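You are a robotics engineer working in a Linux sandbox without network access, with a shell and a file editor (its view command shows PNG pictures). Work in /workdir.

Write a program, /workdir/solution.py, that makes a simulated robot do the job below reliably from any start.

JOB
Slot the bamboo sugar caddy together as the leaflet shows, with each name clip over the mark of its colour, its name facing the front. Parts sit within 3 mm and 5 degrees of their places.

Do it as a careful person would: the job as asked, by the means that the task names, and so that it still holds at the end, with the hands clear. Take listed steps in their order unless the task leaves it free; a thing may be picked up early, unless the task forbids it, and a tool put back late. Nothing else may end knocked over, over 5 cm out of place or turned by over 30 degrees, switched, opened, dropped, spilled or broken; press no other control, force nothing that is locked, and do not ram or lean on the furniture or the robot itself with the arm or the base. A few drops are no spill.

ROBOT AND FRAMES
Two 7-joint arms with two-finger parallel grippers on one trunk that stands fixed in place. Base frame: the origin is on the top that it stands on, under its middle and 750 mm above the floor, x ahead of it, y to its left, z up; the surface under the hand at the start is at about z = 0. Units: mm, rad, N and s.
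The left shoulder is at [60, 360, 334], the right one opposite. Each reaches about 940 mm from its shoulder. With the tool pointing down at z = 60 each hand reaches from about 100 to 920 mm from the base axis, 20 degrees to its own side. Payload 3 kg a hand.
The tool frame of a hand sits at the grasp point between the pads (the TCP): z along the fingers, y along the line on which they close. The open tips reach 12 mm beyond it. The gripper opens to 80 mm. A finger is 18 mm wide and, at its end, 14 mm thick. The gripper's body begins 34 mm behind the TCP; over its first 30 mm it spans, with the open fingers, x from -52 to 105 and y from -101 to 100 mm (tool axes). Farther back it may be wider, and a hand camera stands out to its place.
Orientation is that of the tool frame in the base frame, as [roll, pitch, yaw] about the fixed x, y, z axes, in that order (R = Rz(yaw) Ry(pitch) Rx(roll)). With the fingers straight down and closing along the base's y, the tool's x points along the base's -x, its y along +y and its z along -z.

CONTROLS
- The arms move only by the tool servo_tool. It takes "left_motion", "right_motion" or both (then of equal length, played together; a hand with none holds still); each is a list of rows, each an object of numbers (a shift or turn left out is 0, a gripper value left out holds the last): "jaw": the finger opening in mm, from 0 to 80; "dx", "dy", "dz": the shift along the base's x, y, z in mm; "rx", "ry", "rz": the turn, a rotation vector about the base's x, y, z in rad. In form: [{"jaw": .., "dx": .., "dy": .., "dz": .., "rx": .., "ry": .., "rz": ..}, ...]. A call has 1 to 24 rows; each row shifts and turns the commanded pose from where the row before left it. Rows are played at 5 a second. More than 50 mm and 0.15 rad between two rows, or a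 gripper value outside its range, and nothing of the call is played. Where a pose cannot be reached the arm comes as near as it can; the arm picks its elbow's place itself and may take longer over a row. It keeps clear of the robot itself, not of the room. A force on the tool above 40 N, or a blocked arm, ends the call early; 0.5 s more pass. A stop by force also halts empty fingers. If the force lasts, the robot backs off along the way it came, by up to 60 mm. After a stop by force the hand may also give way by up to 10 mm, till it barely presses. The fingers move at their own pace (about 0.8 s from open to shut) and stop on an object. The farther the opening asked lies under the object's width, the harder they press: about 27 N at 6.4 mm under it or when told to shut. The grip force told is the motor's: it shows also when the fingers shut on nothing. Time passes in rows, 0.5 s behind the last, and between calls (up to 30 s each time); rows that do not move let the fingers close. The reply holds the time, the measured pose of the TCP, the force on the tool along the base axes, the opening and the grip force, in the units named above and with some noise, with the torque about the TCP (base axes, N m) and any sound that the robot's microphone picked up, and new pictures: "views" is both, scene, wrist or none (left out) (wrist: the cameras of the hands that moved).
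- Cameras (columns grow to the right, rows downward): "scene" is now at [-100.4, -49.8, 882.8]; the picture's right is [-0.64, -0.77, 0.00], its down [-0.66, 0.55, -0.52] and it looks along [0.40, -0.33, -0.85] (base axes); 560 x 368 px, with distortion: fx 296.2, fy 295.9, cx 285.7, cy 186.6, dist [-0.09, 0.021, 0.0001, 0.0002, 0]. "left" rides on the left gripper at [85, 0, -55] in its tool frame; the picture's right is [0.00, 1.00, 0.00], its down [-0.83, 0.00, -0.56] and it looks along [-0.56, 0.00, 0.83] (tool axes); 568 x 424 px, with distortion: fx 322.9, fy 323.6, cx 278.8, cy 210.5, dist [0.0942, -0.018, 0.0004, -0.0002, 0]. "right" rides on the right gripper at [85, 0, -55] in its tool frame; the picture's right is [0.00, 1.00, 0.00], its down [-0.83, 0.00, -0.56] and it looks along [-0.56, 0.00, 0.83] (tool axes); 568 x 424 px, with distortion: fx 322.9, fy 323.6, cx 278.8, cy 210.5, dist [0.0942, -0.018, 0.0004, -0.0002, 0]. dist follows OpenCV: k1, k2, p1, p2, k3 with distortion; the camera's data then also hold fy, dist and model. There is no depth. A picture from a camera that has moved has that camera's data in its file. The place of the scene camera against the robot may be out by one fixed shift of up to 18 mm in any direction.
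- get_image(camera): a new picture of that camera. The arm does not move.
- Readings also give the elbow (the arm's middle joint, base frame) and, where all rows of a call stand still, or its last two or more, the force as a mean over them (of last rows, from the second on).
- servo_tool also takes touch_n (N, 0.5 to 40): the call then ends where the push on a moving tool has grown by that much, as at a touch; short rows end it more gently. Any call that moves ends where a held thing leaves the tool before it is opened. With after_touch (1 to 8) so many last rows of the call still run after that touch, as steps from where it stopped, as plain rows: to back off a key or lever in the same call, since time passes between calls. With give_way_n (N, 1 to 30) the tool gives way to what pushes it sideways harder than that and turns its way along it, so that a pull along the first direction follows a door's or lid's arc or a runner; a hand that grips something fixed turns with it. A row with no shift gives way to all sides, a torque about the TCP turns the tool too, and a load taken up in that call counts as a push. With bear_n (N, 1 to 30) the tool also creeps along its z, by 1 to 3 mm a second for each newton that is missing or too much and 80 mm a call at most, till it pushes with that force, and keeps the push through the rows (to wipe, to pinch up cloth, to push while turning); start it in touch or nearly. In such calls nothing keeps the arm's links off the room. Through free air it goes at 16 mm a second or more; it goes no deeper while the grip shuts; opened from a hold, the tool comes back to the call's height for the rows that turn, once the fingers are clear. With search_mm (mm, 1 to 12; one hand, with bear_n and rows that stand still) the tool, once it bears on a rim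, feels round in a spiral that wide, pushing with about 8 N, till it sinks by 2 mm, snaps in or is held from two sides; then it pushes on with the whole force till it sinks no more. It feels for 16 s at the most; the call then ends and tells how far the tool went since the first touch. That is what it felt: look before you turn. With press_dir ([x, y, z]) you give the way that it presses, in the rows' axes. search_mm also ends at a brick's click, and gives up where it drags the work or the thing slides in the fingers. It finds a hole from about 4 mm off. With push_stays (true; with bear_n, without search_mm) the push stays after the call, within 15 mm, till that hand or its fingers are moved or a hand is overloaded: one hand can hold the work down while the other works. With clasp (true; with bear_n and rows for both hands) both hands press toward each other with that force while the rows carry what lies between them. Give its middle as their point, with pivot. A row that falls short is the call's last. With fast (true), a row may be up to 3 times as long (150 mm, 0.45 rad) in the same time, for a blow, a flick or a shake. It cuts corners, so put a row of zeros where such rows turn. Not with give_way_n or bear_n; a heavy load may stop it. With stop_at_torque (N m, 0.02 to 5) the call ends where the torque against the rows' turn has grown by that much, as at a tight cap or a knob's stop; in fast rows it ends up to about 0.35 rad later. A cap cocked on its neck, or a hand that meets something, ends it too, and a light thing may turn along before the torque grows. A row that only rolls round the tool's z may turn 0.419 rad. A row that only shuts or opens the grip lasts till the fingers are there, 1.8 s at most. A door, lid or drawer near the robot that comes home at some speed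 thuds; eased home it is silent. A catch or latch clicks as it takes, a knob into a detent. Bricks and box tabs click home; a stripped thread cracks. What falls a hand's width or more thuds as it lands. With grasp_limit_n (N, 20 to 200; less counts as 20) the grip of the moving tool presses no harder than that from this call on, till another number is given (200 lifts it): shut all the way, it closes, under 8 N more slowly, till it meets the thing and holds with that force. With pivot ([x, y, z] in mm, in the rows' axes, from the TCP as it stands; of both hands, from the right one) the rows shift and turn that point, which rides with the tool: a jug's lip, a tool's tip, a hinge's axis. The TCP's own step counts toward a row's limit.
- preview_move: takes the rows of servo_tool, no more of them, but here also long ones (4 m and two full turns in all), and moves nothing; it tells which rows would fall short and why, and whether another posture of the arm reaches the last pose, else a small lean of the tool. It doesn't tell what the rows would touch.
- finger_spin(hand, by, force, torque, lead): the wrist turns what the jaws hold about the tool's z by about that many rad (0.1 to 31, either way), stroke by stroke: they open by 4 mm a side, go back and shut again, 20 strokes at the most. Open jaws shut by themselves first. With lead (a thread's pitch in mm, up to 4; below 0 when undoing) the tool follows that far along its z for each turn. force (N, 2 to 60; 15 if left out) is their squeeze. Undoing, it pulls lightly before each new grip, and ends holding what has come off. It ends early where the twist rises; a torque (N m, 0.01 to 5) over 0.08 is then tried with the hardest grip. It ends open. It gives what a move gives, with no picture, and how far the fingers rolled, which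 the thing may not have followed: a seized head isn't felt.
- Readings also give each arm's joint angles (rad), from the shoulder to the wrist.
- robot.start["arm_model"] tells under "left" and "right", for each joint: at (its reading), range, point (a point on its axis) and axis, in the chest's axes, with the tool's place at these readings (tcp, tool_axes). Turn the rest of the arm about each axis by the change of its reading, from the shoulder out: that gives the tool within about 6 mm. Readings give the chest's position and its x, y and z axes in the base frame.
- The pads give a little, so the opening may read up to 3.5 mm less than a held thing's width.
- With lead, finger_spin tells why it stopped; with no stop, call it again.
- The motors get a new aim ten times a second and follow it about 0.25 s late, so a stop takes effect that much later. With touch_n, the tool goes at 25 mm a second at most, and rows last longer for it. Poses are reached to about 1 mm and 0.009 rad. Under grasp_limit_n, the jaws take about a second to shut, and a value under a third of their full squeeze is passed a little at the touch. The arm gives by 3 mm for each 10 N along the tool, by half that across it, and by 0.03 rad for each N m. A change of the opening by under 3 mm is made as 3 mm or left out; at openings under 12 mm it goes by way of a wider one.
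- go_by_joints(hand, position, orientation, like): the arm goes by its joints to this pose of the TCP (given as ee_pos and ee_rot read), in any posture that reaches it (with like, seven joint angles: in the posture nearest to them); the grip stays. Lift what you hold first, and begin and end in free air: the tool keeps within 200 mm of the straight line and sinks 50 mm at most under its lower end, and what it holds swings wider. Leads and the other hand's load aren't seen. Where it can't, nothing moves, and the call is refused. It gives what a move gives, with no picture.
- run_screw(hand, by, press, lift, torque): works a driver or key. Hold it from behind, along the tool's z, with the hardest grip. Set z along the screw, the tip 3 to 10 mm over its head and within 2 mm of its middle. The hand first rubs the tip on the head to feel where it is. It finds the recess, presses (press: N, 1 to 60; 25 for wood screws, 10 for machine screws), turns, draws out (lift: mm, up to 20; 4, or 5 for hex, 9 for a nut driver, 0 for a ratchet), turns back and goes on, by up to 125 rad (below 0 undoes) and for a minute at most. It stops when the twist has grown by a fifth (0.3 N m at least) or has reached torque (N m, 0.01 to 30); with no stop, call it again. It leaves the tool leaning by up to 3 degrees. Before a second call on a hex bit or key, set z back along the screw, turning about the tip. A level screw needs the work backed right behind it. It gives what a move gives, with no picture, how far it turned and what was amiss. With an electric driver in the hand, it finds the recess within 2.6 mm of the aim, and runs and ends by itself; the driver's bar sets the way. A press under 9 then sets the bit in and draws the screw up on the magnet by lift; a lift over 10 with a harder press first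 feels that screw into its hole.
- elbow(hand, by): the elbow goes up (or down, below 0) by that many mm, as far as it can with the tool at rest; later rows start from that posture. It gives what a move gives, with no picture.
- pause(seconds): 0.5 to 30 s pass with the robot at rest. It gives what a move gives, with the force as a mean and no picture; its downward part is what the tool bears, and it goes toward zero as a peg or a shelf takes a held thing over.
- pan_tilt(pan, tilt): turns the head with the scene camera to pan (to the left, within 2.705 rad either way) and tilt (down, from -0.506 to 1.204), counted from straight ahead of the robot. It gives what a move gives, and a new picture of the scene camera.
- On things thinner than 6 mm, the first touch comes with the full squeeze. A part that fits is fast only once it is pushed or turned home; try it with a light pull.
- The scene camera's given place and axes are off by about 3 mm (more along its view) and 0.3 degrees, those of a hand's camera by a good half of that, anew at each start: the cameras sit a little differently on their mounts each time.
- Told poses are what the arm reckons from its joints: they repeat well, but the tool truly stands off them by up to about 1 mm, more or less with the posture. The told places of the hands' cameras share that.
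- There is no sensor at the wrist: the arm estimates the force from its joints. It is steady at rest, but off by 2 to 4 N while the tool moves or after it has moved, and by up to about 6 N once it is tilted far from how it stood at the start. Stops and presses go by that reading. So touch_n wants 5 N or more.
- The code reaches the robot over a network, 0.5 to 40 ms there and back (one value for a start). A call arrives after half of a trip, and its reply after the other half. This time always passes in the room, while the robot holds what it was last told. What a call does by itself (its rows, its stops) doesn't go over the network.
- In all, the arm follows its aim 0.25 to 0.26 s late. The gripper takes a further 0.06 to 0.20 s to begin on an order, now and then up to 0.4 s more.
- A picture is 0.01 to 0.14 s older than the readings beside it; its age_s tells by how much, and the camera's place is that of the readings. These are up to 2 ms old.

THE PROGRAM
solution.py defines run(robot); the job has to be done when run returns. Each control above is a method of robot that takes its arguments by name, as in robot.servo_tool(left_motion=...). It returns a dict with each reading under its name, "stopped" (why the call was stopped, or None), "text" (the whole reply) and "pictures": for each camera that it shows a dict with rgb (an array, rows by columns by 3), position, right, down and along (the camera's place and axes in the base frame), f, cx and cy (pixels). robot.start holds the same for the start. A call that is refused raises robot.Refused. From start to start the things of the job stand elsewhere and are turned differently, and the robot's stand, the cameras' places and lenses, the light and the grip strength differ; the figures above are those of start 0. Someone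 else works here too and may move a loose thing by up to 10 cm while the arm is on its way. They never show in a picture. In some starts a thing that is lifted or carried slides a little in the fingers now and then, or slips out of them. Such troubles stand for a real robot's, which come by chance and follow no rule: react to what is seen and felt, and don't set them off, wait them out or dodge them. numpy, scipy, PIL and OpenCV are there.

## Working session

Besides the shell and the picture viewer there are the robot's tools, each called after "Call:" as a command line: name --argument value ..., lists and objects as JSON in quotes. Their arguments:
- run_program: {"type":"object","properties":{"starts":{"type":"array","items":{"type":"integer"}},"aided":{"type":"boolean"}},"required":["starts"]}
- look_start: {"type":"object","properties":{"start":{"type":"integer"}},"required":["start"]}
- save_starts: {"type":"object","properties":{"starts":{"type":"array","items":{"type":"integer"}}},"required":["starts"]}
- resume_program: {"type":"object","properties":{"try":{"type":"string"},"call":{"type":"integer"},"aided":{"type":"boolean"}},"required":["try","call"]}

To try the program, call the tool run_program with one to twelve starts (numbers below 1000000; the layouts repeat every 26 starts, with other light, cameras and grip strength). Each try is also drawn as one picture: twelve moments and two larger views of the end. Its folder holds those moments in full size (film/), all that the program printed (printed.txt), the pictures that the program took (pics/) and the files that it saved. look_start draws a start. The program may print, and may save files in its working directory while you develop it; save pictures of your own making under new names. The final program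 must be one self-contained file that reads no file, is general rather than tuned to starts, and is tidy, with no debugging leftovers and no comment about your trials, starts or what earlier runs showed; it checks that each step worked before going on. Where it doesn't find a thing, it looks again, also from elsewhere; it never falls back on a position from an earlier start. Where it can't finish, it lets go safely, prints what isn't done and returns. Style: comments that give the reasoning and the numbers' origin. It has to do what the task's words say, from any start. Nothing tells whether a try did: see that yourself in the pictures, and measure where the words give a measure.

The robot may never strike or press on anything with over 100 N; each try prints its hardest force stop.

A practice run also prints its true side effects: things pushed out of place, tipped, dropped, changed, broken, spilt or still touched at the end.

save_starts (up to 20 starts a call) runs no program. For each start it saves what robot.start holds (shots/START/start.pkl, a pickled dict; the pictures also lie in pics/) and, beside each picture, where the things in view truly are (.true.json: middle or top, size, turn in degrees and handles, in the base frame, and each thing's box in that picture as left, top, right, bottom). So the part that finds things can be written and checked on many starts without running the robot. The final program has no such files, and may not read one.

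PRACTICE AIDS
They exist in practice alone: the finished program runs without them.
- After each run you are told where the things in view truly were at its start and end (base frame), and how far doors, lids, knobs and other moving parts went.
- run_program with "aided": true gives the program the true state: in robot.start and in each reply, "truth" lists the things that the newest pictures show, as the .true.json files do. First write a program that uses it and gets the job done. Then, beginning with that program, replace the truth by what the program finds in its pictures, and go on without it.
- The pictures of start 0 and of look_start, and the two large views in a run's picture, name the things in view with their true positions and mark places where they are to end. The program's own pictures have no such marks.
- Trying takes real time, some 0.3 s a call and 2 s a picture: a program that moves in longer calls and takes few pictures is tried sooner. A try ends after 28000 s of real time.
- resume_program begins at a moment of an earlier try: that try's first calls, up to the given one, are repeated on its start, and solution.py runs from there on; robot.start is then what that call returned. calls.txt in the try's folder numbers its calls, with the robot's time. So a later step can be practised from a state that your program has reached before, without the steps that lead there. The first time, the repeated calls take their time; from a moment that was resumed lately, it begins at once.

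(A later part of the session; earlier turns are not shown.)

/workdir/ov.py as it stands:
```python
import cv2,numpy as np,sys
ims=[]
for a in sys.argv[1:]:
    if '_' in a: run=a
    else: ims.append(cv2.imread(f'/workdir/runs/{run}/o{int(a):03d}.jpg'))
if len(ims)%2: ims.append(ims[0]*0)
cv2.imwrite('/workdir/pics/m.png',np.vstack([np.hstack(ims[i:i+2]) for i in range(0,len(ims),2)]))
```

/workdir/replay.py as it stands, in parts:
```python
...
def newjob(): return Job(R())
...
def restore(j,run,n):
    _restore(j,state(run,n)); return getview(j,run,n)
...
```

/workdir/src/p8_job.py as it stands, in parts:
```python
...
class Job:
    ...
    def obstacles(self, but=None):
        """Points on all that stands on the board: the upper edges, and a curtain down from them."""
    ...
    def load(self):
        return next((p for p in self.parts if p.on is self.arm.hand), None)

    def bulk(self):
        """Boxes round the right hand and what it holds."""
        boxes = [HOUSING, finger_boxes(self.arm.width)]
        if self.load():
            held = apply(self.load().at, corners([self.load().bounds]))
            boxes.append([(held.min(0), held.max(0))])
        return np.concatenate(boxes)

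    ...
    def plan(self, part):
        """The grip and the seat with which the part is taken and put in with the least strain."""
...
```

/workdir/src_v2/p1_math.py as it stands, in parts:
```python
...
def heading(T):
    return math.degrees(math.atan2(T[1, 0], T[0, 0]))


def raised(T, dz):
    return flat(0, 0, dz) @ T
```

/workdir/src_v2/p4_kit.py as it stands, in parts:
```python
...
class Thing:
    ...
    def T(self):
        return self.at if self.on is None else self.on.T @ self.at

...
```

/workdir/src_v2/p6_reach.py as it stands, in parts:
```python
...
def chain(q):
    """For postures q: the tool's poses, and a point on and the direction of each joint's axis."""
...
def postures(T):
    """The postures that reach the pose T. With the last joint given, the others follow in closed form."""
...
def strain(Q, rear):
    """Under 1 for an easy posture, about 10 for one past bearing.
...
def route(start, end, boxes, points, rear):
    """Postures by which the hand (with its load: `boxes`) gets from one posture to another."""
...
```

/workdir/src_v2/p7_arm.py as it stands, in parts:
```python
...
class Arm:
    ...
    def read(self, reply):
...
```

```bash
cd /workdir && sed -n 300,560p src/p8*.py; cat devhook.py; cat replay.py; cat lg.sh
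```

```text
        """The grip and the seat with which the part is taken and put in with the least strain."""
        points, held = self.obstacles(but=part), part is self.load()
        best = Plan(40, *[None] * 5)
        for grip in [Grip(0, inv(part.at), self.arm.width)] if held else sorted(part.grips, key=lambda g: g.fuss):
            if grip.fuss >= best.cost or (not held and gap(grip.at, HOUSING, part.shape.points) < 6):
                continue
            cost, pick, _ = (0, self.arm.q, 0) if held else self.landing(part, part.T, grip, points)
            for seat in part.seats:
                if grip.fuss + cost < best.cost:
                    more, place, short = self.landing(part, self.base.T @ seat, grip, points, part.drop)
                    if more < math.inf:
                        total = grip.fuss + cost + more + 0.1 * norm(place - pick)
                        best = min(best, Plan(total, grip, seat, short, pick, place), key=lambda p: p.cost)
        return best

    # ------------------------------------------------------------ handling a part

    def straddle(self, part, grip, q):
        """Brings the open fingers down on either side of a standing part, from the posture q above it."""
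        arm = self.arm
        self.travel(q)
        self.follow(part.on, arm.view())
        if not arm.move(raised(part.T @ grip.at, 45), jaw=grip.width + SPREAD):
            raise Trouble("the hand was stopped above it")
        view = arm.view()
        self.follow(part.on, view)
        self.scene.fit([view], {part: IN_SLOT}, (6, 4))
        if self.scene.track([view], part, IN_SLOT, (0,)) < SEEN:
            raise Astray("it does not stand where it did")
        arm.move(part.T @ grip.at, step=5, touch=7)
        if (arm.hand.T - part.T @ grip.at)[2, 3] > 2:
            raise Trouble("the fingers met something")

    def shunt(self, clip, cost):
        """Pushes a clip along the rail, if it is easier to take from elsewhere than at this cost."""
        here, offers = clip.at, []
        others = [c.at[0, 3] for c in self.clips if c.on is self.rail and c is not clip]
        for x in (-110, 110):
            if not any(min(x, here[0, 3]) - 45 < other < max(x, here[0, 3]) + 45 for other in others):
                clip.at = pose((x, 0, here[2, 3]), here[:3, :3])
                offers.append((self.plan(clip).cost, x - here[0, 3]))
        clip.at = here
        if not offers or min(offers)[0] > cost - 4:
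            return
        way, points, pushes = min(offers)[1], self.obstacles(but=clip), []
        for grip in end_grips():
            stops = [self.landing(clip, self.rail.T @ flat(x, 0) @ here, grip, points) for x in np.linspace(0, way, 5)]
            pushes.append((grip.fuss + max(stop[0] for stop in stops), grip, stops[0][1]))
        cost, grip, q = min(pushes, key=lambda p: p[0])
        if cost < math.inf:
            self.straddle(clip, grip, q)
            # One open finger does the pushing, once it has closed the gap of half the spread.
            begin = apply(inv(self.rail.T), self.arm.hand.T[:3, 3])[0]
            shift = self.rail.T @ flat(way + math.copysign(SPREAD / 2, way), 0, 0.5) @ inv(self.rail.T)
            self.arm.move(shift @ self.arm.aim, step=5, touch=7)
            gone = apply(inv(self.rail.T), self.arm.hand.T[:3, 3])[0] - begin
            clip.at = clip.home = flat(math.copysign(max(abs(gone) - SPREAD / 2, 0), way), 0) @ clip.at
            self.arm.move(self.rail.T @ flat(-math.copysign(SPREAD / 2, way), 0) @ inv(self.rail.T) @ self.arm.aim)
            self.rise()

    def pick(self, part, plan):
        arm = self.arm
        self.straddle(part, plan.grip, plan.pick)
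        arm.grip(0)
        stood, low, width = (part.on, part.at), arm.aim, arm.width
        if abs(width - plan.grip.width) < 2.5:
            part.hand_over(arm.hand)
            self.scene.fit([arm.view()], {part: IN_JAWS}, (14, 9, 6, 4, 3))
            gripped = part.at
            # Pads that hold only by a corner give more, so the opening tells of a slip too.
            if arm.move(raised(low, 28), step=7) and arm.width > width - 0.65:
                self.scene.track([arm.view()], part, IN_HAND, (-10, -20))
                if apart(gripped, part.at)[2] > -7:
                    part.at = gripped
                    return self.rise()
            if arm.width > 2:
                arm.move(low, step=4, touch=6)
        arm.grip(plan.grip.width + SPREAD)
        part.on, part.at = stood
        raise Trouble("it slips from the fingers")

    def side_views(self):
        """The left camera's picture, trued on the caddy, so that what it shows is measured against that."""
        if not self.posted:
            return []
        view, caddy = self.lookout.view(self.arm), self.scene.riders(self.base)
        self.scene.snap([view], self.lookout.camera, (0, 0, 0, 0.012, 0.012, 0), caddy)
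        self.scene.fit([view], {self.lookout.camera: MOUNT}, things=caddy)
        return [view]

    def gauge(self, part):
        """Measures how the held part hangs over the caddy."""
        if self.arm.width < 2:
            raise Astray("it has slipped from the fingers")
        own = self.arm.view()
        self.follow(self.base, own)
        self.scene.fit([own], {part: IN_JAWS}, (9, 6, 4))
        self.scene.track([own, *self.side_views()], part, IN_HAND, (0, -10, -20))

    def sink(self, T, step=2.5):
        """Lowers the hand to T, and returns by how much it falls short.

        A brush with a bevel ends a move too, so it goes on for as long as it gets deeper.
        """
        while True:
            before = self.arm.hand.T[2, 3]
            through = self.arm.move(T, step=step, touch=15)
            height = self.arm.hand.T[2, 3]
            if self.arm.width < 2:
                raise Astray("it has slipped from the fingers")
            if through or height - T[2, 3] < 2.5 or before - height < 1:
                return height - T[2, 3]

    def enter(self, part, plan, aside):
        """Feeds the held part into its slots, `aside` off its middle; False if it has caught."""
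        arm = self.arm

        def tool(height, along=0.0, slant=0.0):
            return self.base.T @ plan.seat @ pose((along + aside, 0, height), rot(1, slant)) @ inv(part.at)

        # A wall has about a millimetre of play between the sides. If an end lands on one, the wall turns
        # between the pads and wedges. So it goes in on a slant, one end 8 mm ahead of the other, each
        # kept 1.2 mm towards the middle as it passes the side's top.
        shy, slant = (1.2, 0.035) if part in self.walls else (0, 0)
        if not arm.move(tool(part.entry + 10, -shy, slant), step=25):
            return False
        self.gauge(part)
        arm.move(tool(part.entry + 7, -shy, slant), step=5)
        for height, along, tilt in ((-1, -shy, slant), (-1, shy, slant), (-6, shy, 0), (-8, 0, 0)):
            if self.sink(tool(part.entry + height, along, tilt)) > 3:
                return False
        if part not in self.clips:
            before = part.at
            self.scene.track(self.side_views(), part, IN_HAND, (0,))
            if abs(apart(before, part.at)[4]) * part.bounds[1, 0] > 3:
                return False
            part.at = before
        # If the hand has room to go all the way, it aims 2 mm past the seat; the arm's give takes that up with 7 N.
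        depth = plan.short or -2
        return depth + self.sink(tool(depth), step=4) < part.drop + 3

    def insert(self, part, plan):
        arm = self.arm
        self.travel(plan.place)
        self.post_lookout(self.base.T @ plan.seat)
        self.gauge(part)
        for aside in (0, 0, 1, -1):
            if self.enter(part, plan, aside):
                return self.release(part, self.base, plan.seat)
            arm.move(raised(arm.aim, (self.base.T @ plan.seat)[2, 3] + part.entry + 20 - part.T[2, 3]), step=8)
            self.gauge(part)
        raise Trouble("it does not go in")

    def release(self, part, stand, at):
        self.arm.grip(self.arm.width + SPREAD)
        part.on, part.at = stand, at
        self.arm.move(raised(self.arm.aim, 40), step=15)

    def check(self, part):
        """Looks whether a part that was let go has slid home."""
        seat, own = part.at, self.arm.view()
        self.follow(self.base, own)
        if self.scene.track([own, *self.side_views()], part, IN_SLOT, (0, 10, 20, 30)) < SEEN:
            raise Astray("it is not seen in its seat")
        if part.off() < 3:
            part.at = seat
        self.rise()

    def put_back(self, part):
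        """Sets a held part that cannot be fitted back into its holder, where it stands safely."""
        _, q, _ = self.landing(part, part.holder.T @ part.home, Grip(0, inv(part.at), 0), self.obstacles())
        if q is not None:
            self.travel(q)
            self.follow(part.holder, self.arm.view())
            self.sink(part.holder.T @ part.home @ inv(part.at), step=5)
            self.release(part, part.holder, part.home)

    # ------------------------------------------------------------ the whole job

    def attempt(self, part):
        plan = self.plan(part)
        if part.on is self.rail and plan.cost > 8:
            self.shunt(part, plan.cost)
            plan = self.plan(part)
        if plan.grip is None:
            raise Lost("the hand cannot reach it or its place")
        if part is not self.load():
            self.pick(part, plan)
        self.insert(part, plan)
        self.check(part)

    def fit_in(self, part, within=3):
        """Works at a part till it is seen to sit in its place."""
        trouble = None
        for _ in range(7):
            try:
                if trouble:
                    self.rise()
                if isinstance(trouble, Moved):
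                    self.refind(trouble.stand)
                if isinstance(trouble, Astray):
                    self.seek(part)
                if part.off() >= within:
                    self.attempt(part)
                if part.off() < 3:
                    return
                trouble = Trouble("it does not slide home")
            except Trouble as new:
                trouble = new
        raise Lost(trouble)

    def inspect(self):
        """Measures the clips from the front, where a shift along the wall shows best."""
        bearing = heading(self.base.T) + 180
        view = self.look(apply(self.base.T, np.array([82, 0, 60])), 270, (50, 58), bearing + np.array([0, 15, -15, 30, -30]))
        self.follow(self.base, view)
        for clip in self.clips:
            self.scene.track([view], clip, IN_SLOT, (0,))

    def work(self):
        for tries_left in range(3, -1, -1):
            try:
                self.survey()
                break
            except Trouble:
                if not tries_left:
                    raise
        # The caddy's high back is what stands in the hand's way, so the clip farthest from it goes first.
        back = apply(self.base.T, np.array([-FRONT, 0, 0]))
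        clips = sorted(self.clips, key=lambda c: -norm(c.T[:3, 3] - back))
        for part in [*self.fins, *self.walls, self.sign, *clips]:
            self.fit_in(part)
            self.done.append(part)
        for _ in range(3):
            self.inspect()
            askew = [clip for clip in self.clips if clip.off() >= 2]
            if not askew:
                break
            for clip in askew:
                self.fit_in(clip, within=2)


def tint(rgb):
    """A colour's direction away from grey: the same in light and in shade."""
    c = np.log(rgb) - np.log(rgb).mean()
    return c / (norm(c) + 0.1)


def run(robot):
    job = Job(robot)
    try:
        job.work()
    except (Trouble, Lost) as trouble:
        print("Not done:", trouble)
# ---- development logging
import time, pickle, functools, sys, re, traceback
np.set_printoptions(precision=1, suppress=True, linewidth=200)
_J = [None]; _N = [0]; _LOG = open('log.txt', 'w')
def L(*a):
    print(re.sub(r'(?<=\S) +', ' ', ' '.join(map(str, a))).replace('[ ', '[').replace('-0. ', '0. '), file=_LOG); _LOG.flush()
def d6(A, B):
    v = apart(A, B); return np.r_[v[:3], np.degrees(v[3:])]
def _in(*names):
    f = sys._getframe()
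    while f:
        if f.f_code.co_name in names: return True
        f = f.f_back
def _wrap(cls, name, after, before=None):
    f = getattr(cls, name)
    @functools.wraps(f)
    def g(self, *a, **k):
        t0 = time.process_time(); b = before(self, *a, **k) if before else None
        r = f(self, *a, **k); after(self, r, b, time.process_time() - t0, *a, **k); return r
    setattr(cls, name, g)
class _R:
    def __init__(s, r): s._r = r; s.n = 0; s.t = 0; s.truth = []; s.F = s.M = None
    def __getattr__(s, n):
        f = getattr(s._r, n)
        if n in ('start', 'Refused'): return f
        def g(**k):
            s.n += 1; r = f(**k); s.t = r.get('t', s.t)
            if 'right_contact_force' in r: s.F = np.array(r['right_contact_force']); s.M = r['right_moment']
            if r.get('truth'): s.truth = r['truth']
            snd = [l for l in r.get('text', '').split('\n') if 'sound' in l.lower() or 'heard' in l.lower()]
            if snd: L('   SOUND', snd, 'call', s.n)
            if r.get('stopped'): L('   STOP', 'touch' if 'as much as' in r['stopped'] else r['stopped'][:110], 'call', s.n)
            return r
        return g
def _overlay(v, name):
    sc = _J[0].scene; s = 1.5
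    im = cv2.resize(np.clip(v.rgb * 220 / np.percentile(v.rgb, 98), 0, 255).astype(np.uint8), None, fx=s, fy=s, interpolation=cv2.INTER_CUBIC)
    if sc.things:
        for _, E, o in sc.sightings([v], sc.things):
            miss, w = v.misses(E, 3)
            for u, m, ww in zip(v.project(E[:, 0]), miss, w):
                cv2.circle(im, tuple(np.round(((u + .5) * s - .5) * 8).astype(int)), 6, (0, 255, 0) if ww * np.exp(-.5 * m ** 2) > .4 else (255, 0, 0), -1, cv2.LINE_AA, 3)
    cv2.imwrite(f'{name}.jpg', im[..., ::-1])
def _truth(t):
    c = apply(t.T, (t.shape.points.min(0) + t.shape.points.max(0)) / 2)
    m = [x for x in _J[0].robot.truth if x['name'].split()[-1] in t.name.split() and (t.name.split()[-1] not in ('wall', 'holder') or x['name'] == t.name)]
    if not m: return ''
    x = min(m, key=lambda x: norm(x['centre'] - c))
    return f"T {(x['centre'] - c) @ t.T[:3, :3]} tilt {x['tilt']}/{math.degrees(math.asin(t.T[2, 0])):.1f}"
def _key(t):
    j = _J[0]; al = [j.base, j.wall_holder, j.fin_holder, j.rail, j.arm.hand] + j.parts
    return None if t is None else next(i for i, o in enumerate(al) if o is t)
def _view(self, v, b, dt, *a):
    _N[0] += 1; v.n = _N[0]; j = _J[0]
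    v.state = dict(rgb=v.rgb.astype(np.uint8), told=v.told, f=v.f, centre=v.centre, dist=v.dist, side=self.side, call=j.robot.n, rear=j.rear,
                   arms=[(x.hand.T, x.width, x.camera.at, x.aim, x.q) for x in (j.arm, j.lookout)], seats=[p.seats for p in j.parts], done=[_key(p) for p in j.done],
                   things=[(_key(t), _key(t.on), t.at) for t in j.scene.things], truth=j.robot.truth)
    pickle.dump(v.state, open(f'v{v.n:03d}.pkl', 'wb'))
    L(f' view {v.n} {self.side} call {j.robot.n} t {j.robot.t}')
_wrap(Arm, 'view', _view)
def _move(s, r, b, dt, *Ts, **k):
    T = Ts[-1]
    if s.side == 'right': L('  move', T[:3, 3], k.get('touch', ''), 'err', s.hand.T[:3, 3] - T[:3, 3], np.degrees(apart(T, s.hand.T)[3:]), 'F', s.robot.F, s.robot.M, 'w', s.width)
_wrap(Arm, 'move', _move)
_wrap(Arm, 'swing', lambda s, r, b, dt, q: L('  swing', s.side, s.hand.T[:3, 3], np.round(q, 2).tolist(), 'dq', round(np.abs(q - s.q).max(), 2), 'w', s.width))
_wrap(Arm, 'grip', lambda s, r, b, dt, w: L('  grip', w, s.width, 'F', s.robot.F))
def _fit(s, r, b, dt, views, free, *a, things=None):
    if _in('search', 'track'): return
    for t, at in zip(free, b):
        if t.shape is None:
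            h, c = s.support(views, things or s.things)
            L('   fit', t.name, apart(np.eye(4), t.at) * (1, 1, 1, 1e3, 1e3, 1e3), f'{h / max(c, 1):.2f} of {c}'); continue
        sup = ' '.join(f'{h / max(c, 1):.2f}of{c}' for h, c in (s.support([v], s.riders(t)) for v in (views if len(views) < 3 else views[:1])))
        L('   fit', t.name, d6(at, t.at), sup, *((f'agr {s.agreement(views, t):.2f}', t.T[:3, 3], round(heading(t.T), 1)) if t.on is None else ()), _truth(t))
    for v in views: _overlay(v, f'o{v.n:03d}')
_wrap(Scene, 'fit', _fit, lambda s, views, free, *a, **k: [t.at for t in free])
def _snap(s, r, b, dt, views, t, *a):
    if not _in('search', 'track') and norm(d6(b, t.at)) > 0.05: L('   snap', t.name, d6(b, t.at))
_wrap(Scene, 'snap', _snap, lambda s, views, t, *a: t.at)
_wrap(Scene, 'search', lambda s, r, b, dt, views, t, *a: L('   search', t.name, t.T[:3, 3], round(heading(t.T), 1), round(s.share(views, t), 2), f'{dt:.1f}s'))
def _track(s, r, b, dt, views, t, *a):
    L('   track', t.name, d6(b, t.at), f'{r:.2f}', [round(float(s.share([v], t)), 2) for v in views], _truth(t), f'off {t.off():.1f}' if t.on is _J[0].base else '')
    for v in views: _overlay(v, f'o{v.n:03d}')
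_wrap(Scene, 'track', _track, lambda s, views, t, *a: t.at)
for _n in ('shunt', 'seek', 'inspect', 'refind', 'put_back'): _wrap(Job, _n, lambda *a, **k: None, (lambda n: lambda s, *a: L('== ' + n))(_n))
_wrap(Job, 'plan', lambda s, p, b, dt, part: L('== plan none', part.name) if p.grip is None else L('== plan', part.name, f'cost {p.cost:.1f} fuss {p.grip.fuss:.1f} short {p.short}', p.grip.at[:3, 3], 'lean', round(math.degrees(math.asin(p.grip.at[2, 0]))), f'w {p.grip.width} {dt:.1f}s'))
_wrap(Job, 'read_marks', lambda s, r, b, dt: L('   clips', [(round(float(c.lettering), 2), int(c.seats[0][1, 3])) for c in s.clips]))
_wrap(Job, 'enter', lambda s, r, b, dt, *a: L('  ENTER', r))
_wrap(Job, '__init__', lambda s, r, b, dt, robot: _J.__setitem__(0, s))
_wrap(Trouble, '__init__', lambda s, r, b, dt, *a: L('  TROUBLE', *a))
def _restore(j, s):
    al = [j.base, j.wall_holder, j.fin_holder, j.rail, j.arm.hand] + j.parts; j.scene.things = []
    for k, on, at in s['things']:
        t = al[k]; t.on = None if on is None else al[on]; t.at = at; j.scene.things.append(t)
    for x, (T, w, cam, aim, q) in zip((j.arm, j.lookout), s['arms']): x.hand.at, x.width, x.camera.at, x.aim, x.q = T, w, cam, aim, q
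    for p, seats in zip(j.parts, s['seats']): p.seats = seats
    j.rear = s['rear']; j.done = [al[k] for k in s['done']]
_run = run
def run(robot):
    try: _run(_R(robot))
    finally:
        j = _J[0]; print('calls', j.robot.n, 't', j.robot.t, 'cpu', round(time.process_time()))
import sys,time,json,glob,pickle,os
exec(''.join(open(f).read() for f in sorted(glob.glob('/workdir/src/p*.py'))))
_h=open('/workdir/devhook.py').read(); exec(_h[_h.index('def _restore'):_h.index('_run = run')])
np.set_printoptions(precision=2,suppress=True,linewidth=170)
class R: start=pickle.load(open('/workdir/shots/0/start.pkl','rb'))
def newjob(): return Job(R())
def state(run,n): return pickle.load(open(f'/workdir/runs/{run}/v{n:03d}.pkl','rb'))
def getview(j,run,n):
    s=state(run,n); T=s['told']
    pic=dict(right=T[:3,0],down=T[:3,1],along=T[:3,2],position=T[:3,3],f=s['f'][0],fy=s['f'][1],cx=s['centre'][0],cy=s['centre'][1],dist=s['dist'],rgb=s['rgb'])
    fing=[[(FINGER,a[0]@flat(0,0,0,d)@flat(0,a[1]/2-0.7)) for d in(0,180)] for a in s['arms']]
    v=View(pic,j.arm.camera,fing[0]) if s['side']=='right' else View(pic,j.lookout.camera,fing[0]+fing[1]+[(HAND,s['arms'][0][0])])
    v.n=n; v.state=s
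    return v
def restore(j,run,n):
    _restore(j,state(run,n)); return getview(j,run,n)
def d6(A,B):
    v=apart(A,B); return np.r_[v[:3],np.degrees(v[3:])]
def draw(j,v,s=1.5):
    im=cv2.resize(np.clip(v.rgb*220/np.percentile(v.rgb,98),0,255).astype(np.uint8),None,fx=s,fy=s,interpolation=cv2.INTER_CUBIC)
    for _,E,o in j.scene.sightings([v],j.scene.things):
        miss,w=v.misses(E,3)
        for u,m,ww in zip(v.project(E[:,0]),miss,w): cv2.circle(im,tuple(np.round(((u+.5)*s-.5)*8).astype(int)),6,(0,255,0) if ww*np.exp(-.5*m**2)>.4 else (255,0,0),-1,cv2.LINE_AA,3)
    return im
def show(ims,cols=2):
    while len(ims)%cols: ims.append(ims[0]*0)
    cv2.imwrite('/workdir/pics/m.png',np.vstack([np.hstack(ims[i:i+cols]) for i in range(0,len(ims),cols)])[...,::-1])
#!/bin/bash
sed -n "/$2/,/${3:-ZZZ}/p" runs/$1/log.txt | cut -c1-${4:-170}
```

```bash
cd /workdir && ./lg.sh 016_start11 "== plan name clip" "ZZZ" 200 | head -70; echo ------; cut -c1-170 runs/016_start19/log.txt | head -60; cat t_plan.py; cat t_reach.py | head -60
```

```text
== plan name clip cost 18.3 fuss 6.6 short 10 [0. 0. 5.] lean 32 w 11.5 2.5s
== shunt
== plan name clip cost 17.9 fuss 4.2 short 0 [0. 0. 5.] lean -8 w 11.5 2.6s
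== plan name clip cost 18.3 fuss 6.6 short 10 [0. 0. 5.] lean 32 w 11.5 2.6s
  swing right [486.7 -518.1 231.7] [-0.85, 0.02, 0.33, 2.31, 0.51, 1.16, 0.75] dq 0.14 w 14.3
 view 89 right call 272 t 442.7
   snap clip rail [0. 1. 0. 0. 0. 0.]
   fit clip rail [-0.5 -0.4 -0.2 0. 0. 0. ] 0.88of346 agr 0.62 [485.6 -413.5 7.8] 90.2 T [1.5 0.6 0.2] tilt 0/0.0
  move [486. -518.5 97.8] err [-0.2 0.5 0. ] [0.1 0.1 0. ] F [0.7 -1.1 0.9] [-0.2, 0.22, 0.05] w 21.3
 view 90 right call 274 t 444.7
   fit clip rail [0.2 0.2 0.2 0. 0. 0. ] 0.89of236 agr 0.77 [485.4 -413.3 8. ] 90.2 T [1.3 0.4 0. ] tilt 0/0.0
   fit name clip [0.1 0. 0.1 0. 0. 0. ] 0.89of42 T [1.2 -0.2 -0.3] tilt 0/-0.0
   track name clip [0.1 0. 0.1 0. 0. 0. ] 0.88 [0.88] T [1.1 -0.2 -0.4] tilt 0/-0.0 
  move [485.8 -518.1 53.3] 7 err [0.5 -0.4 -0.5] [0.1 0.1 0. ] F [-0.4 -3.3 0.3] [0.17, 0.01, 0.02] w 21.3
  grip 0 11.1 F [-0.4 -3.4 0.3]
 view 91 right call 277 t 449.3
   fit name clip [0. 0. 0. 0. 0. 0.1] 0.86of32 T [1.1 -0.3 -0.4] tilt 0/-0.0
  move [485.8 -518.1 81.3] err [0.2 -0.2 -0.9] [0.1 0.1 0. ] F [0.2 -3.3 -2.3] [0.27, -0.03, 0.11] w 11.1
 view 92 right call 279 t 451.4
   track name clip [-0.3 -0.3 -0.1 0. -0.3 0. ] 0.77 [0.77] T [1.2 -0.2 -0.9] tilt 0/0.3 
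  move [485.8 -518.1 249.7] err [0.2 -0.3 -0.5] [0.1 0.1 0. ] F [0.7 -1.4 0.3] [-0.02, 0.08, 0.07] w 11.1
  TROUBLE the arm finds no way: it found no way there; nothing moved
== plan name clip cost 11.3 fuss 0.0 short 10 [-0.4 -0.6 4.5] lean 32 w 11.1 0.1s
  TROUBLE the arm finds no way: it found no way there; nothing moved
== plan name clip cost 11.3 fuss 0.0 short 10 [-0.4 -0.6 4.5] lean 32 w 11.1 0.1s
  TROUBLE the arm finds no way: it found no way there; nothing moved
== plan name clip cost 11.3 fuss 0.0 short 10 [-0.4 -0.6 4.5] lean 32 w 11.1 0.1s
  TROUBLE the arm finds no way: it found no way there; nothing moved
== plan name clip cost 11.3 fuss 0.0 short 10 [-0.4 -0.6 4.5] lean 32 w 11.1 0.1s
  TROUBLE the arm finds no way: it found no way there; nothing moved
== plan name clip cost 11.3 fuss 0.0 short 10 [-0.4 -0.6 4.5] lean 32 w 11.1 0.1s
  TROUBLE the arm finds no way: it found no way there; nothing moved
== plan name clip cost 11.3 fuss 0.0 short 10 [-0.4 -0.6 4.5] lean 32 w 11.1 0.1s
  TROUBLE the arm finds no way: it found no way there; nothing moved
------
  swing right [387.3 -190. 337.6] [0.2, -0.21, 0.16, 2.26, 0.22, 1.63, 0.3] dq 0.01 w 79.9
 view 1 right call 4 t 5.6
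  swing right [388.1 -458.4 337.9] [-0.15, -0.27, -0.07, 2.31, -0.13, 1.65, -0.18] dq 0.01 w 79.9
 view 2 right call 7 t 8.9
  swing right [387.7 -729.5 337.4] [-0.51, 0.1, -0.2, 1.92, -0.34, 1.57, -0.63] dq 0.15 w 79.9
 view 3 right call 10 t 11.5
   search caddy base [361.2 -497.4 9.5] -97.6 0.64 6.6s
   search wall holder [403.8 -177.9 8.9] -0.6 0.78 8.1s
   search fin holder [378.7 -737.6 8.9] -0.6 0.73 5.6s
   search clip rail [536.8 -489.5 8. ] -90.6 0.58 4.4s
  swing right [620.1 -490.7 203.4] [-0.19, 0.28, -0.03, 2.02, -0.01, 0.93, -3.35] dq 0.03 w 79.9
 view 4 right call 13 t 42.7
   snap clip rail [-4. 3. 0. 0. 0. 0.]
   fit clip rail [-0.2 -0.2 -0.4 0. 0. -0.1] 0.71of555 agr 0.70 [539.6 -485.3 7.6] -90.7 T [2.7 -2.6 0.4] tilt 0/0.0
  swing right [338.7 -664.9 194.1] [-0.83, -0.17, 0.0, 2.67, -0.01, 0.64, -2.26] dq 0.04 w 79.9
 view 5 right call 16 t 46.8
   snap caddy base [-16. 8. 6. 0. 0. -0.]
   fit caddy base [0.1 0. 0. 0. 0. -0.1] 0.28of549 agr 0.24 [371.2 -482.8 15.5] -97.7 T [-14. 0.9 -7. ] tilt 0/-0.0
  TROUBLE the caddy base keeps moving
  swing right [387. -190.1 337.9] [0.39, -0.21, -0.02, 2.26, 0.19, 1.63, 0.33] dq 0.06 w 79.9
 view 6 right call 19 t 52.7
  swing right [387.9 -459.1 337.7] [-0.15, -0.27, -0.07, 2.31, -0.13, 1.65, -0.18] dq 0.0 w 79.9
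 view 7 right call 22 t 56.4
  swing right [387.9 -730.2 337.9] [-0.51, 0.1, -0.2, 1.92, -0.34, 1.57, -0.63] dq 0.14 w 79.9
 view 8 right call 25 t 59.2
   search caddy base [373.3 -469.9 9.5] -97.7 0.63 6.4s
   search wall holder [403.8 -178. 8.7] -0.6 0.76 6.8s
   search fin holder [378.7 -737.5 8.9] -0.6 0.72 4.8s
   search clip rail [543.9 -490.3 7.5] 85.9 0.36 4.1s
  swing right [627.9 -495.7 203.1] [-0.24, 0.31, 0.01, 1.99, -0.02, 0.94, -3.29] dq 0.01 w 79.9
 view 9 right call 28 t 86.8
   snap clip rail [5. -3. 1. 0. 0. 0.]
   fit clip rail [-0.4 0.4 -0.7 0. 0. -0.2] 0.35of555 agr 0.30 [546.9 -485.9 7.9] 85.7 T [-2.9 9.7 0.1] tilt 0/-0.0
  TROUBLE the clip rail keeps moving
  swing right [387. -190.2 337.6] [0.39, -0.21, -0.02, 2.26, 0.19, 1.63, 0.33] dq 0.04 w 79.9
 view 10 right call 31 t 94.7
  swing right [387.3 -460.1 337.3] [-0.15, -0.27, -0.07, 2.31, -0.13, 1.65, -0.18] dq 0.01 w 79.9
 view 11 right call 34 t 97.8
  swing right [387.5 -730.2 338. ] [-0.51, 0.1, -0.2, 1.92, -0.34, 1.57, -0.63] dq 0.14 w 79.9
 view 12 right call 37 t 100.6
   search caddy base [373.2 -469.9 9.5] -97.7 0.65 5.7s
   search wall holder [403.9 -177.9 9. ] -0.6 0.8 6.0s
   search fin holder [378.5 -737.7 8.9] -0.6 0.73 4.9s
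   search clip rail [586.4 -578.9 8.1] -89.3 0.29 3.9s
  swing right [669.9 -578.2 204.1] [-0.41, 0.48, 0.09, 1.71, -0.09, 1.04, -3.44] dq 0.04 w 79.9
 view 13 right call 40 t 127.0
   snap clip rail [0. 17. -3. 0. 0. 0.]
   fit clip rail [0.2 -0.5 0. 0. 0. 0. ] 0.28of595 agr 0.02 [602.8 -578.9 5.1] -89.4 T [13.4 -66. 13.9] tilt 0/-0.0
  TROUBLE the clip rail keeps moving
  swing right [387.9 -190. 337.3] [0.39, -0.21, -0.02, 2.26, 0.19, 1.63, 0.33] dq 0.06 w 79.9
 view 14 right call 43 t 134.5
  swing right [388. -459.3 337.9] [-0.15, -0.27, -0.07, 2.31, -0.13, 1.65, -0.18] dq 0.0 w 79.9
 view 15 right call 46 t 138.2
  swing right [387.6 -729.8 337.9] [-0.51, 0.1, -0.2, 1.92, -0.34, 1.57, -0.63] dq 0.14 w 79.9
 view 16 right call 49 t 141.1
   search caddy base [373.1 -469.8 9.5] -97.7 0.62 5.4s
   search wall holder [403.7 -178.1 9. ] -0.6 0.79 6.2s
   search fin holder [378.6 -737.4 9. ] -0.6 0.71 4.8s
   search clip rail [449.4 -181.5 8.5] 89.3 0.48 3.5s
  swing right [533. -182.7 203.8] [0.27, 0.1, 0.08, 2.29, 0.04, 0.85, -2.8] dq 0.08 w 79.9
import sys
args=sys.argv[1:]; sys.argv=sys.argv[:1]
src=open('/workdir/t_reach.py').read(); exec(src[:src.index("if __name__")])
for s in map(int,args):
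    j=setup(s); out=[]; t0=time.time()
    got=[]
    j.lookout.swing=lambda q:(got.append(q),setattr(j.lookout,'q',q)); j.lookout.rest=lambda:None
    for p in j.parts:
        try: pl=j.plan(p)
        except Trouble as e: out.append(p.name[:3]+' NONE'); p.on,p.at=j.base,p.seats[0]; continue
        g=pl.grip.at; lean=math.degrees(math.asin(g[2,0]))
        j.arm.q=pl.place
        try:
            j.post_lookout(j.base.T@pl.seat); T=MIRROR@chain(got[-1])[0]@MIRROR; e=apply(T,EYE)-j.base.T[:3,3]; lo=f'{math.degrees(math.atan2(e[1],e[0])):.0f}/{norm(e[:2]):.0f}'
        except Trouble: lo='NOLOOK'
        out.append(f"{p.name[:3]} c{pl.cost:.0f} {'END' if pl.grip.width>20 else ''}x{abs(g[0,3]):.0f} d{p.bounds[1,2]-g[2,3]:.0f} l{lean:.0f} s{pl.short} L{lo}")
        p.on,p.at=j.base,pl.seat
    print(s,f'{time.time()-t0:.0f}s',' | '.join(out),flush=True)
import sys,time,json,glob,pickle,os
os.chdir('/tmp')
exec(''.join(open(f).read() for f in sorted(glob.glob('/workdir/src/p*.py'))))
np.set_printoptions(precision=2,suppress=True,linewidth=160)
class R: pass
def setup(s):
    th={}
    for f in glob.glob(f'/workdir/shots/{s}/pics/*.true.json'):
        for t in json.load(open(f))['things']: th[t['name']]=t
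    r=R(); r.start=pickle.load(open(f'/workdir/shots/{s}/start.pkl','rb'))
    j=Job(r); b=th['long grey board']; K=flat(*b['centre'][:2],8,b['yaw']-90)@flat(-30,0); b=th['caddy base']
    j.base.at=flat(*b['centre'][:2],8,b['yaw']-90); j.fin_holder.at=K@flat(10,-270); j.wall_holder.at=K@flat(29,290); j.rail.at=K@flat(165,-20,0,90)
    j.scene.things=[j.base,j.fin_holder,j.wall_holder,j.rail]+j.parts
    for c,i in zip(j.clips,(1,3,0,2)): c.seats=[flat(82,BAYS[i],66,90)]
    j.rear=(j.fin_holder.T[0,3]+j.wall_holder.T[0,3])/2-555
    return j
if __name__=='__main__':
  for s in range(26):
    j=setup(s); print(s,j.base.T[:2,3],round(heading(j.base.T)),j.wall_holder.T[:2,3],round(j.rear))
  for s in map(int,sys.argv[1:]):
    j=setup(s)
    for f in j.fins: f.on,f.at=j.base,f.seats[0]
    p=j.walls[0]; pts=j.obstacles(p); print('start',s)
    for x,deep in((0,8),(0,2),(29,9),(29,2),(-29,9),(-29,2),(87,9),(-87,9)):
        row=[]
        for lean in (0,16,24,32,40,48):
            g=Grip(0,tool_pose(x,100-deep,0,lean),5)
            if gap(g.at,HOUSING,p.shape.points)<4: row.append('   --      '); continue
            a=j.landing(p,p.T,g,pts)[0]; b=min(j.landing(p,j.base.T@st,g,pts,(0,6,12,18,24,30))[0]-j.landing(p,j.base.T@st,g,pts,(0,6,12,18,24,30))[2] for st in p.seats)
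            g=Grip(0,tool_pose(-x,100-deep,180,lean),5); a=min(a,j.landing(p,p.T,g,pts)[0])
            row.append(f'{a:5.1f}/{b:5.1f}')
        print(x,deep,*row)
```

```bash
cd /workdir && python3 ov.py 016_start19 1 2 3 6 7 8; cp pics/m.png pics/m19.png; python3 ov.py 016_start11 2 4 5 88 89 92; ls runs/016_start11 | head -30; ls runs/016_start11/film
```

```text
calls.txt
film
film.png
log.txt
o001.jpg
o002.jpg
o003.jpg
o004.jpg
o005.jpg
o006.jpg
o007.jpg
o008.jpg
o009.jpg
o010.jpg
o011.jpg
o012.jpg
o013.jpg
o014.jpg
o015.jpg
o016.jpg
o017.jpg
o018.jpg
o019.jpg
o020.jpg
o021.jpg
o022.jpg
o023.jpg
o024.jpg
o025.jpg
o026.jpg
00_0s.png
01_42s.png
02_74s.png
03_91s.png
04_119s.png
05_142s.png
06_181s.png
07_217s.png
08_272s.png
09_327s.png
10_405s.png
11_455s.png[ WARN:0@0.018] global loadsave.cpp:275 findDecoder imread_('/workdir/runs/016_start19/o001.jpg'): can't open/read file: check file path/integrity
[ WARN:0@0.018] global loadsave.cpp:275 findDecoder imread_('/workdir/runs/016_start19/o002.jpg'): can't open/read file: check file path/integrity
[ WARN:0@0.018] global loadsave.cpp:275 findDecoder imread_('/workdir/runs/016_start19/o003.jpg'): can't open/read file: check file path/integrity
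[ WARN:0@0.018] global loadsave.cpp:275 findDecoder imread_('/workdir/runs/016_start19/o006.jpg'): can't open/read file: check file path/integrity
[ WARN:0@0.018] global loadsave.cpp:275 findDecoder imread_('/workdir/runs/016_start19/o007.jpg'): can't open/read file: check file path/integrity
[ WARN:0@0.018] global loadsave.cpp:275 findDecoder imread_('/workdir/runs/016_start19/o008.jpg'): can't open/read file: check file path/integrity
Traceback (most recent call last):
  File "/workdir/ov.py", line 7, in <module>
    cv2.imwrite('/workdir/pics/m.png',np.vstack([np.hstack(ims[i:i+2]) for i in range(0,len(ims),2)]))
    ~~~~~~~~~~~^^^^^^^^^^^^^^^^^^^^^^^^^^^^^^^^^^^^^^^^^^^^^^^^^^^^^^^^^^^^^^^^^^^^^^^^^^^^^^^^^^^^^^^
cv2.error: OpenCV(4.12.0) :-1: error: (-5:Bad argument) in function 'imwrite'
> Overload resolution failed:
>  - img data type = object is not supported
>  - Expected Ptr<cv::UMat> for argument 'img'
```

View /workdir/pics/m19.png

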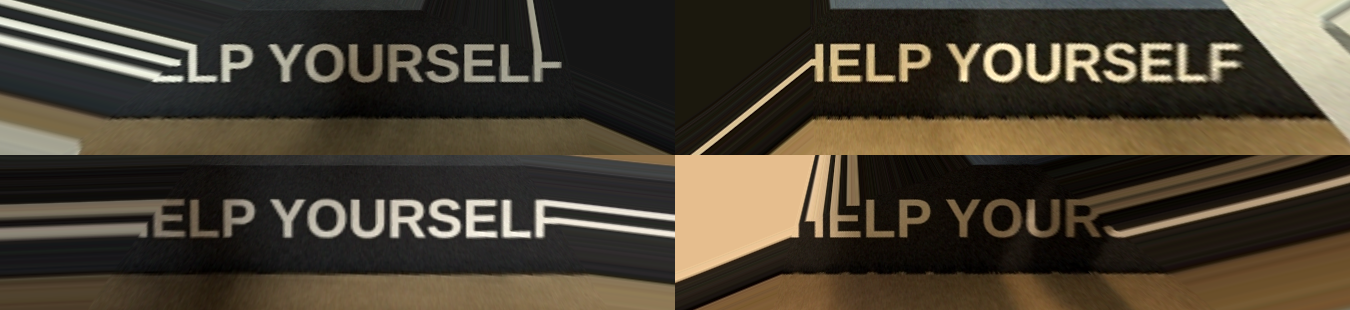

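View /workdir/pics/m.png

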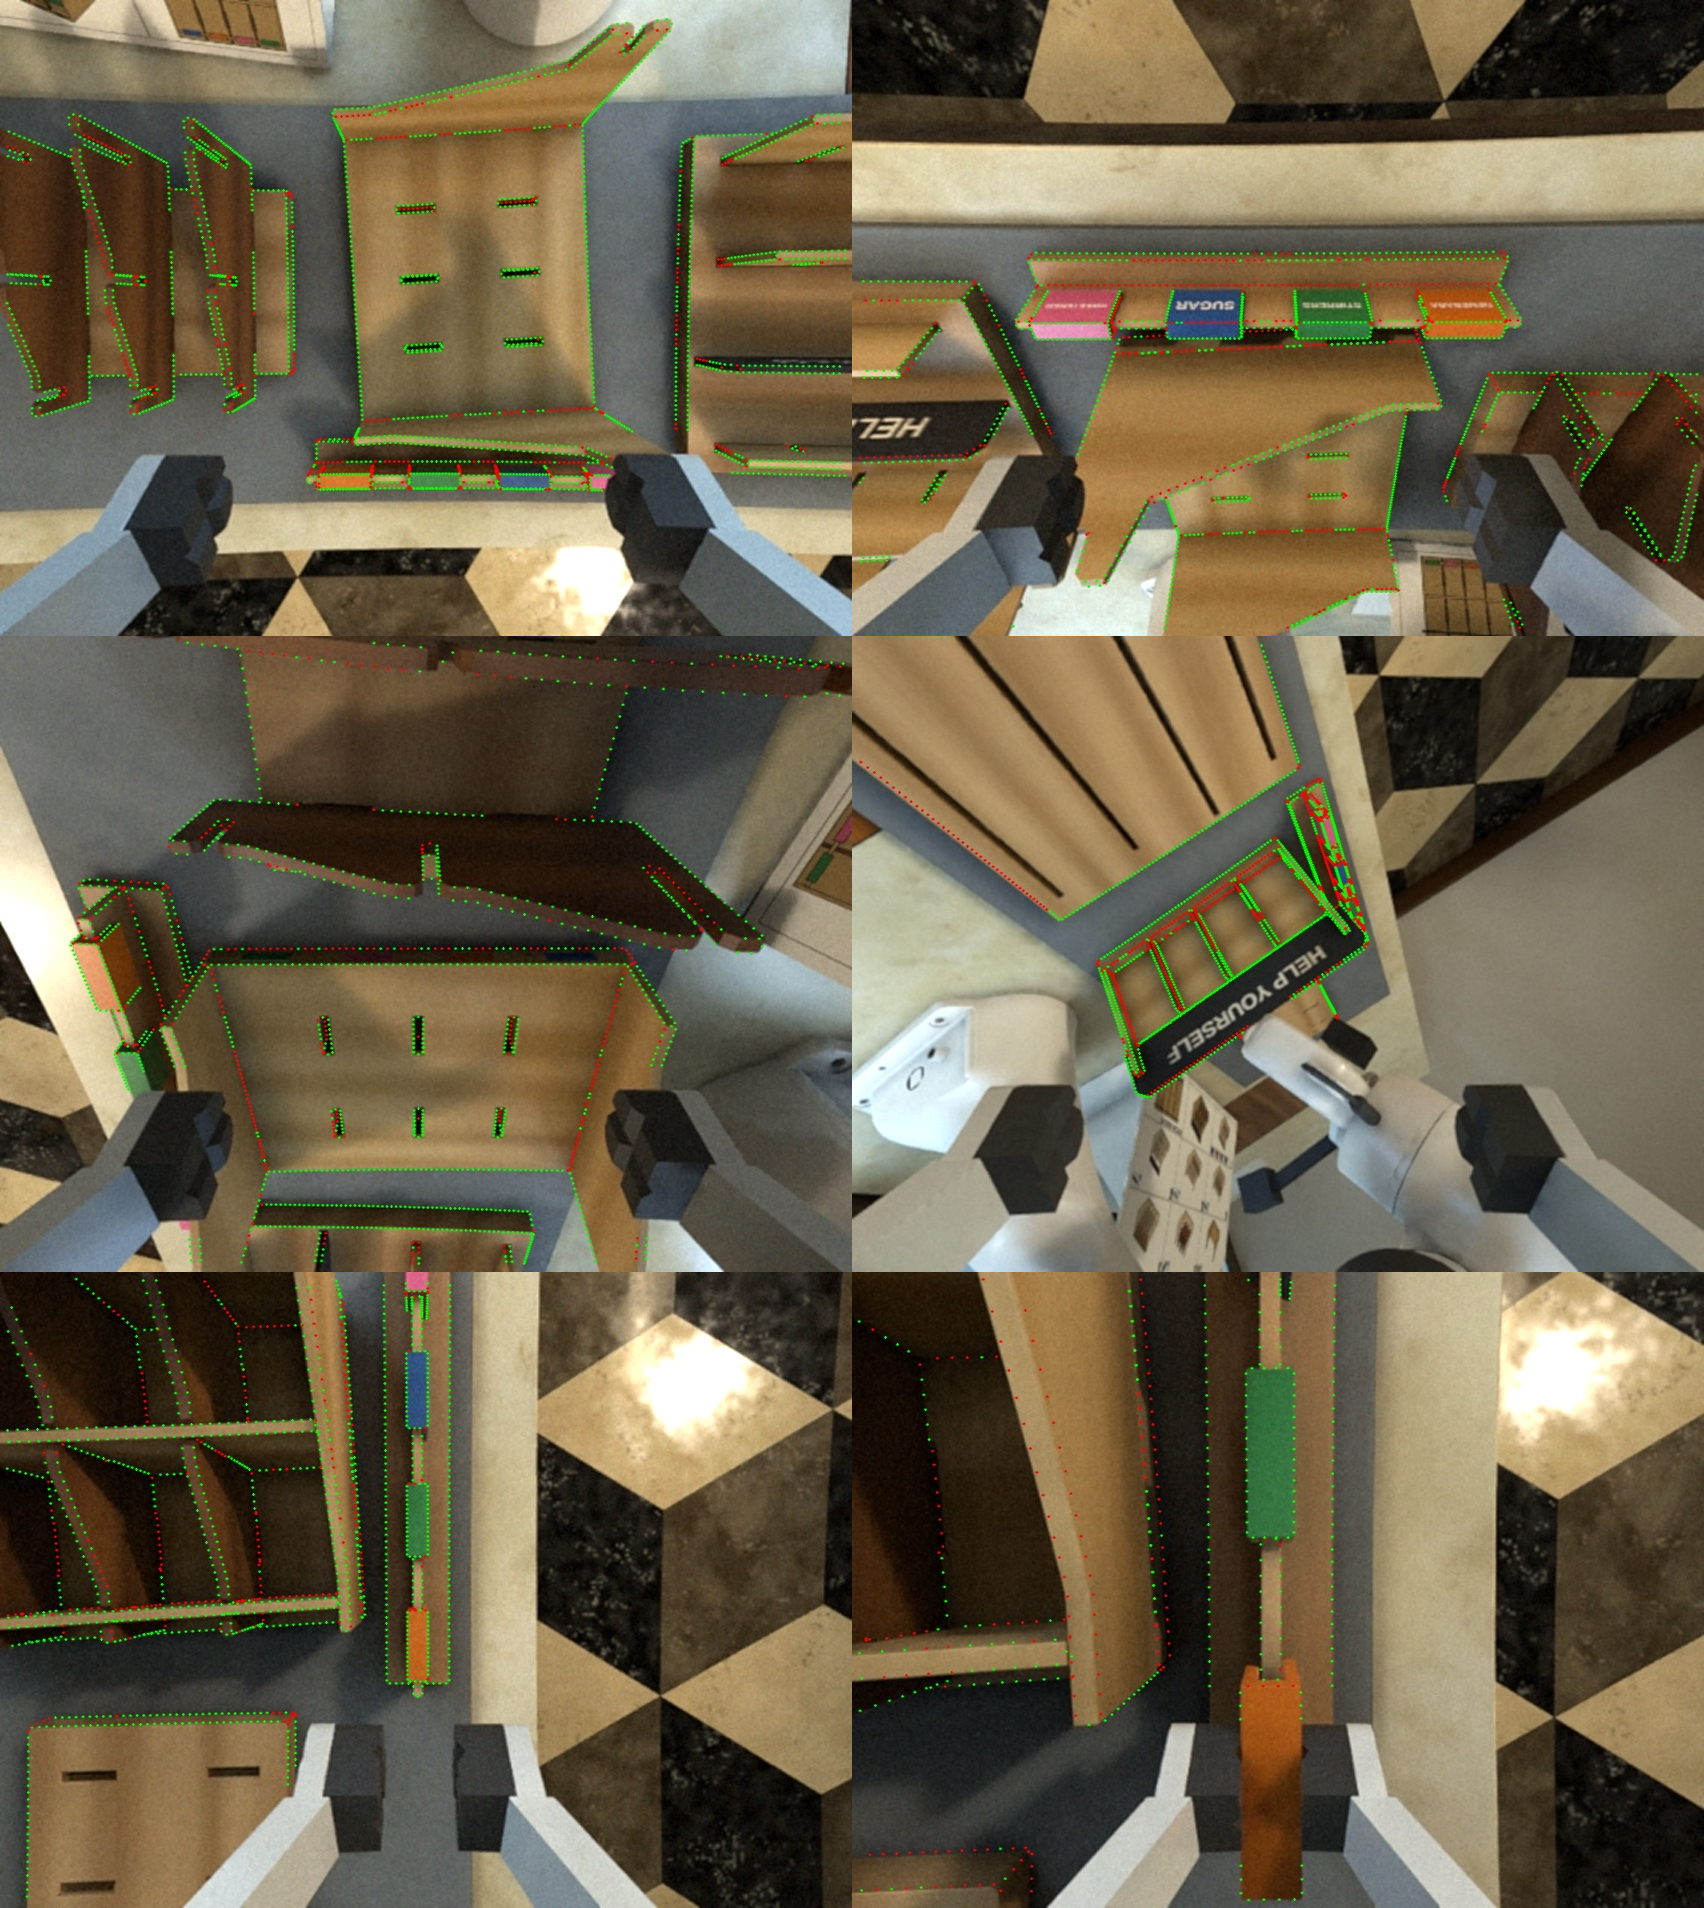

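```bash
cd /workdir && tail -12 runs/016_start11/calls.txt | cut -c1-330; cat > /tmp/a.py <<'E'
exec(open('/workdir/replay.py').read())
j=newjob(); restore(j,'016_start11',92)
print(j.base.T[:3,3],heading(j.base.T),j.rear)
c=j.load(); print([s[:3,3] for s in c.seats])
j.arm.hand.at=raised(j.arm.hand.at,168)
Q=postures(j.arm.hand.at); j.arm.q=Q[norm(Q-j.arm.q,axis=1).argmin()]
p=j.plan(c); print(p.cost,p.short,j.arm.q,p.place,chain(p.place)[0])
for q in route(j.arm.q,p.place,j.bulk(),j.obstacles()[::3],j.rear): print(q,chain(q)[0][:3,3],strain(q,j.rear))
for q in np.linspace(j.arm.q,p.place,9): print(q,chain(q)[0][:3,3],strain(q,j.rear))
E
python3 /tmp/a.py
```

```text
269 439.3 s servo_tool
270 441.7 s go_by_joints
271 442.7 s pause
272 442.7 s get_image
273 444.7 s servo_tool
274 444.7 s get_image
275 447.8 s servo_tool
276 449.3 s servo_tool
277 449.3 s get_image
278 451.4 s servo_tool
279 451.4 s get_image
280 453.7 s servo_tool
[ 324.98 -417.8     8.45] -86.50394457204987 -214.4202243786267
[array([ 82., -29.,  66.])]
11.386423988646078 10 [-1.97 -0.02  1.44  2.3   0.53  1.21  0.75] [ 0.19 -0.69 -0.81  2.79  2.78 -0.42 -0.36] [[   0.85    0.06    0.53  300.67]
 [   0.05   -1.      0.03 -502.  ]
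 [   0.53   -0.     -0.85  231.68]
 [   0.      0.      0.      1.  ]]
[ 0.19 -0.69 -0.81  2.79  2.78 -0.42 -0.36] [ 300.67 -502.    231.68] 10.230326022691603
[-1.97 -0.02  1.44  2.3   0.53  1.21  0.75] [ 486.  -518.3  248.4] 1.4039834586052018
[-1.7  -0.1   1.16  2.36  0.81  1.01  0.61] [ 517.3  -537.79  254.44] 1.193685450543014
[-1.43 -0.19  0.88  2.42  1.09  0.8   0.47] [ 531.77 -573.21  284.71] 1.1727480033301023
[-1.16 -0.27  0.6   2.48  1.37  0.6   0.33] [ 521.65 -612.57  328.94] 1.3411711169664666
[-0.89 -0.36  0.31  2.54  1.65  0.4   0.19] [ 485.43 -645.19  365.68] 1.6989547914521073
[-0.62 -0.44  0.03  2.61  1.93  0.19  0.05] [ 432.46 -661.45  371.99] 2.246099026787024
[-0.35 -0.52 -0.25  2.67  2.22 -0.01 -0.08] [ 379.14 -649.41  338.79] 2.9826038229712157
[-0.08 -0.61 -0.53  2.73  2.5  -0.22 -0.22] [ 336.48 -596.62  280.81] 3.9084691800046847
[ 0.19 -0.69 -0.81  2.79  2.78 -0.42 -0.36] [ 300.67 -502.    231.68] 10.230326022691603
```

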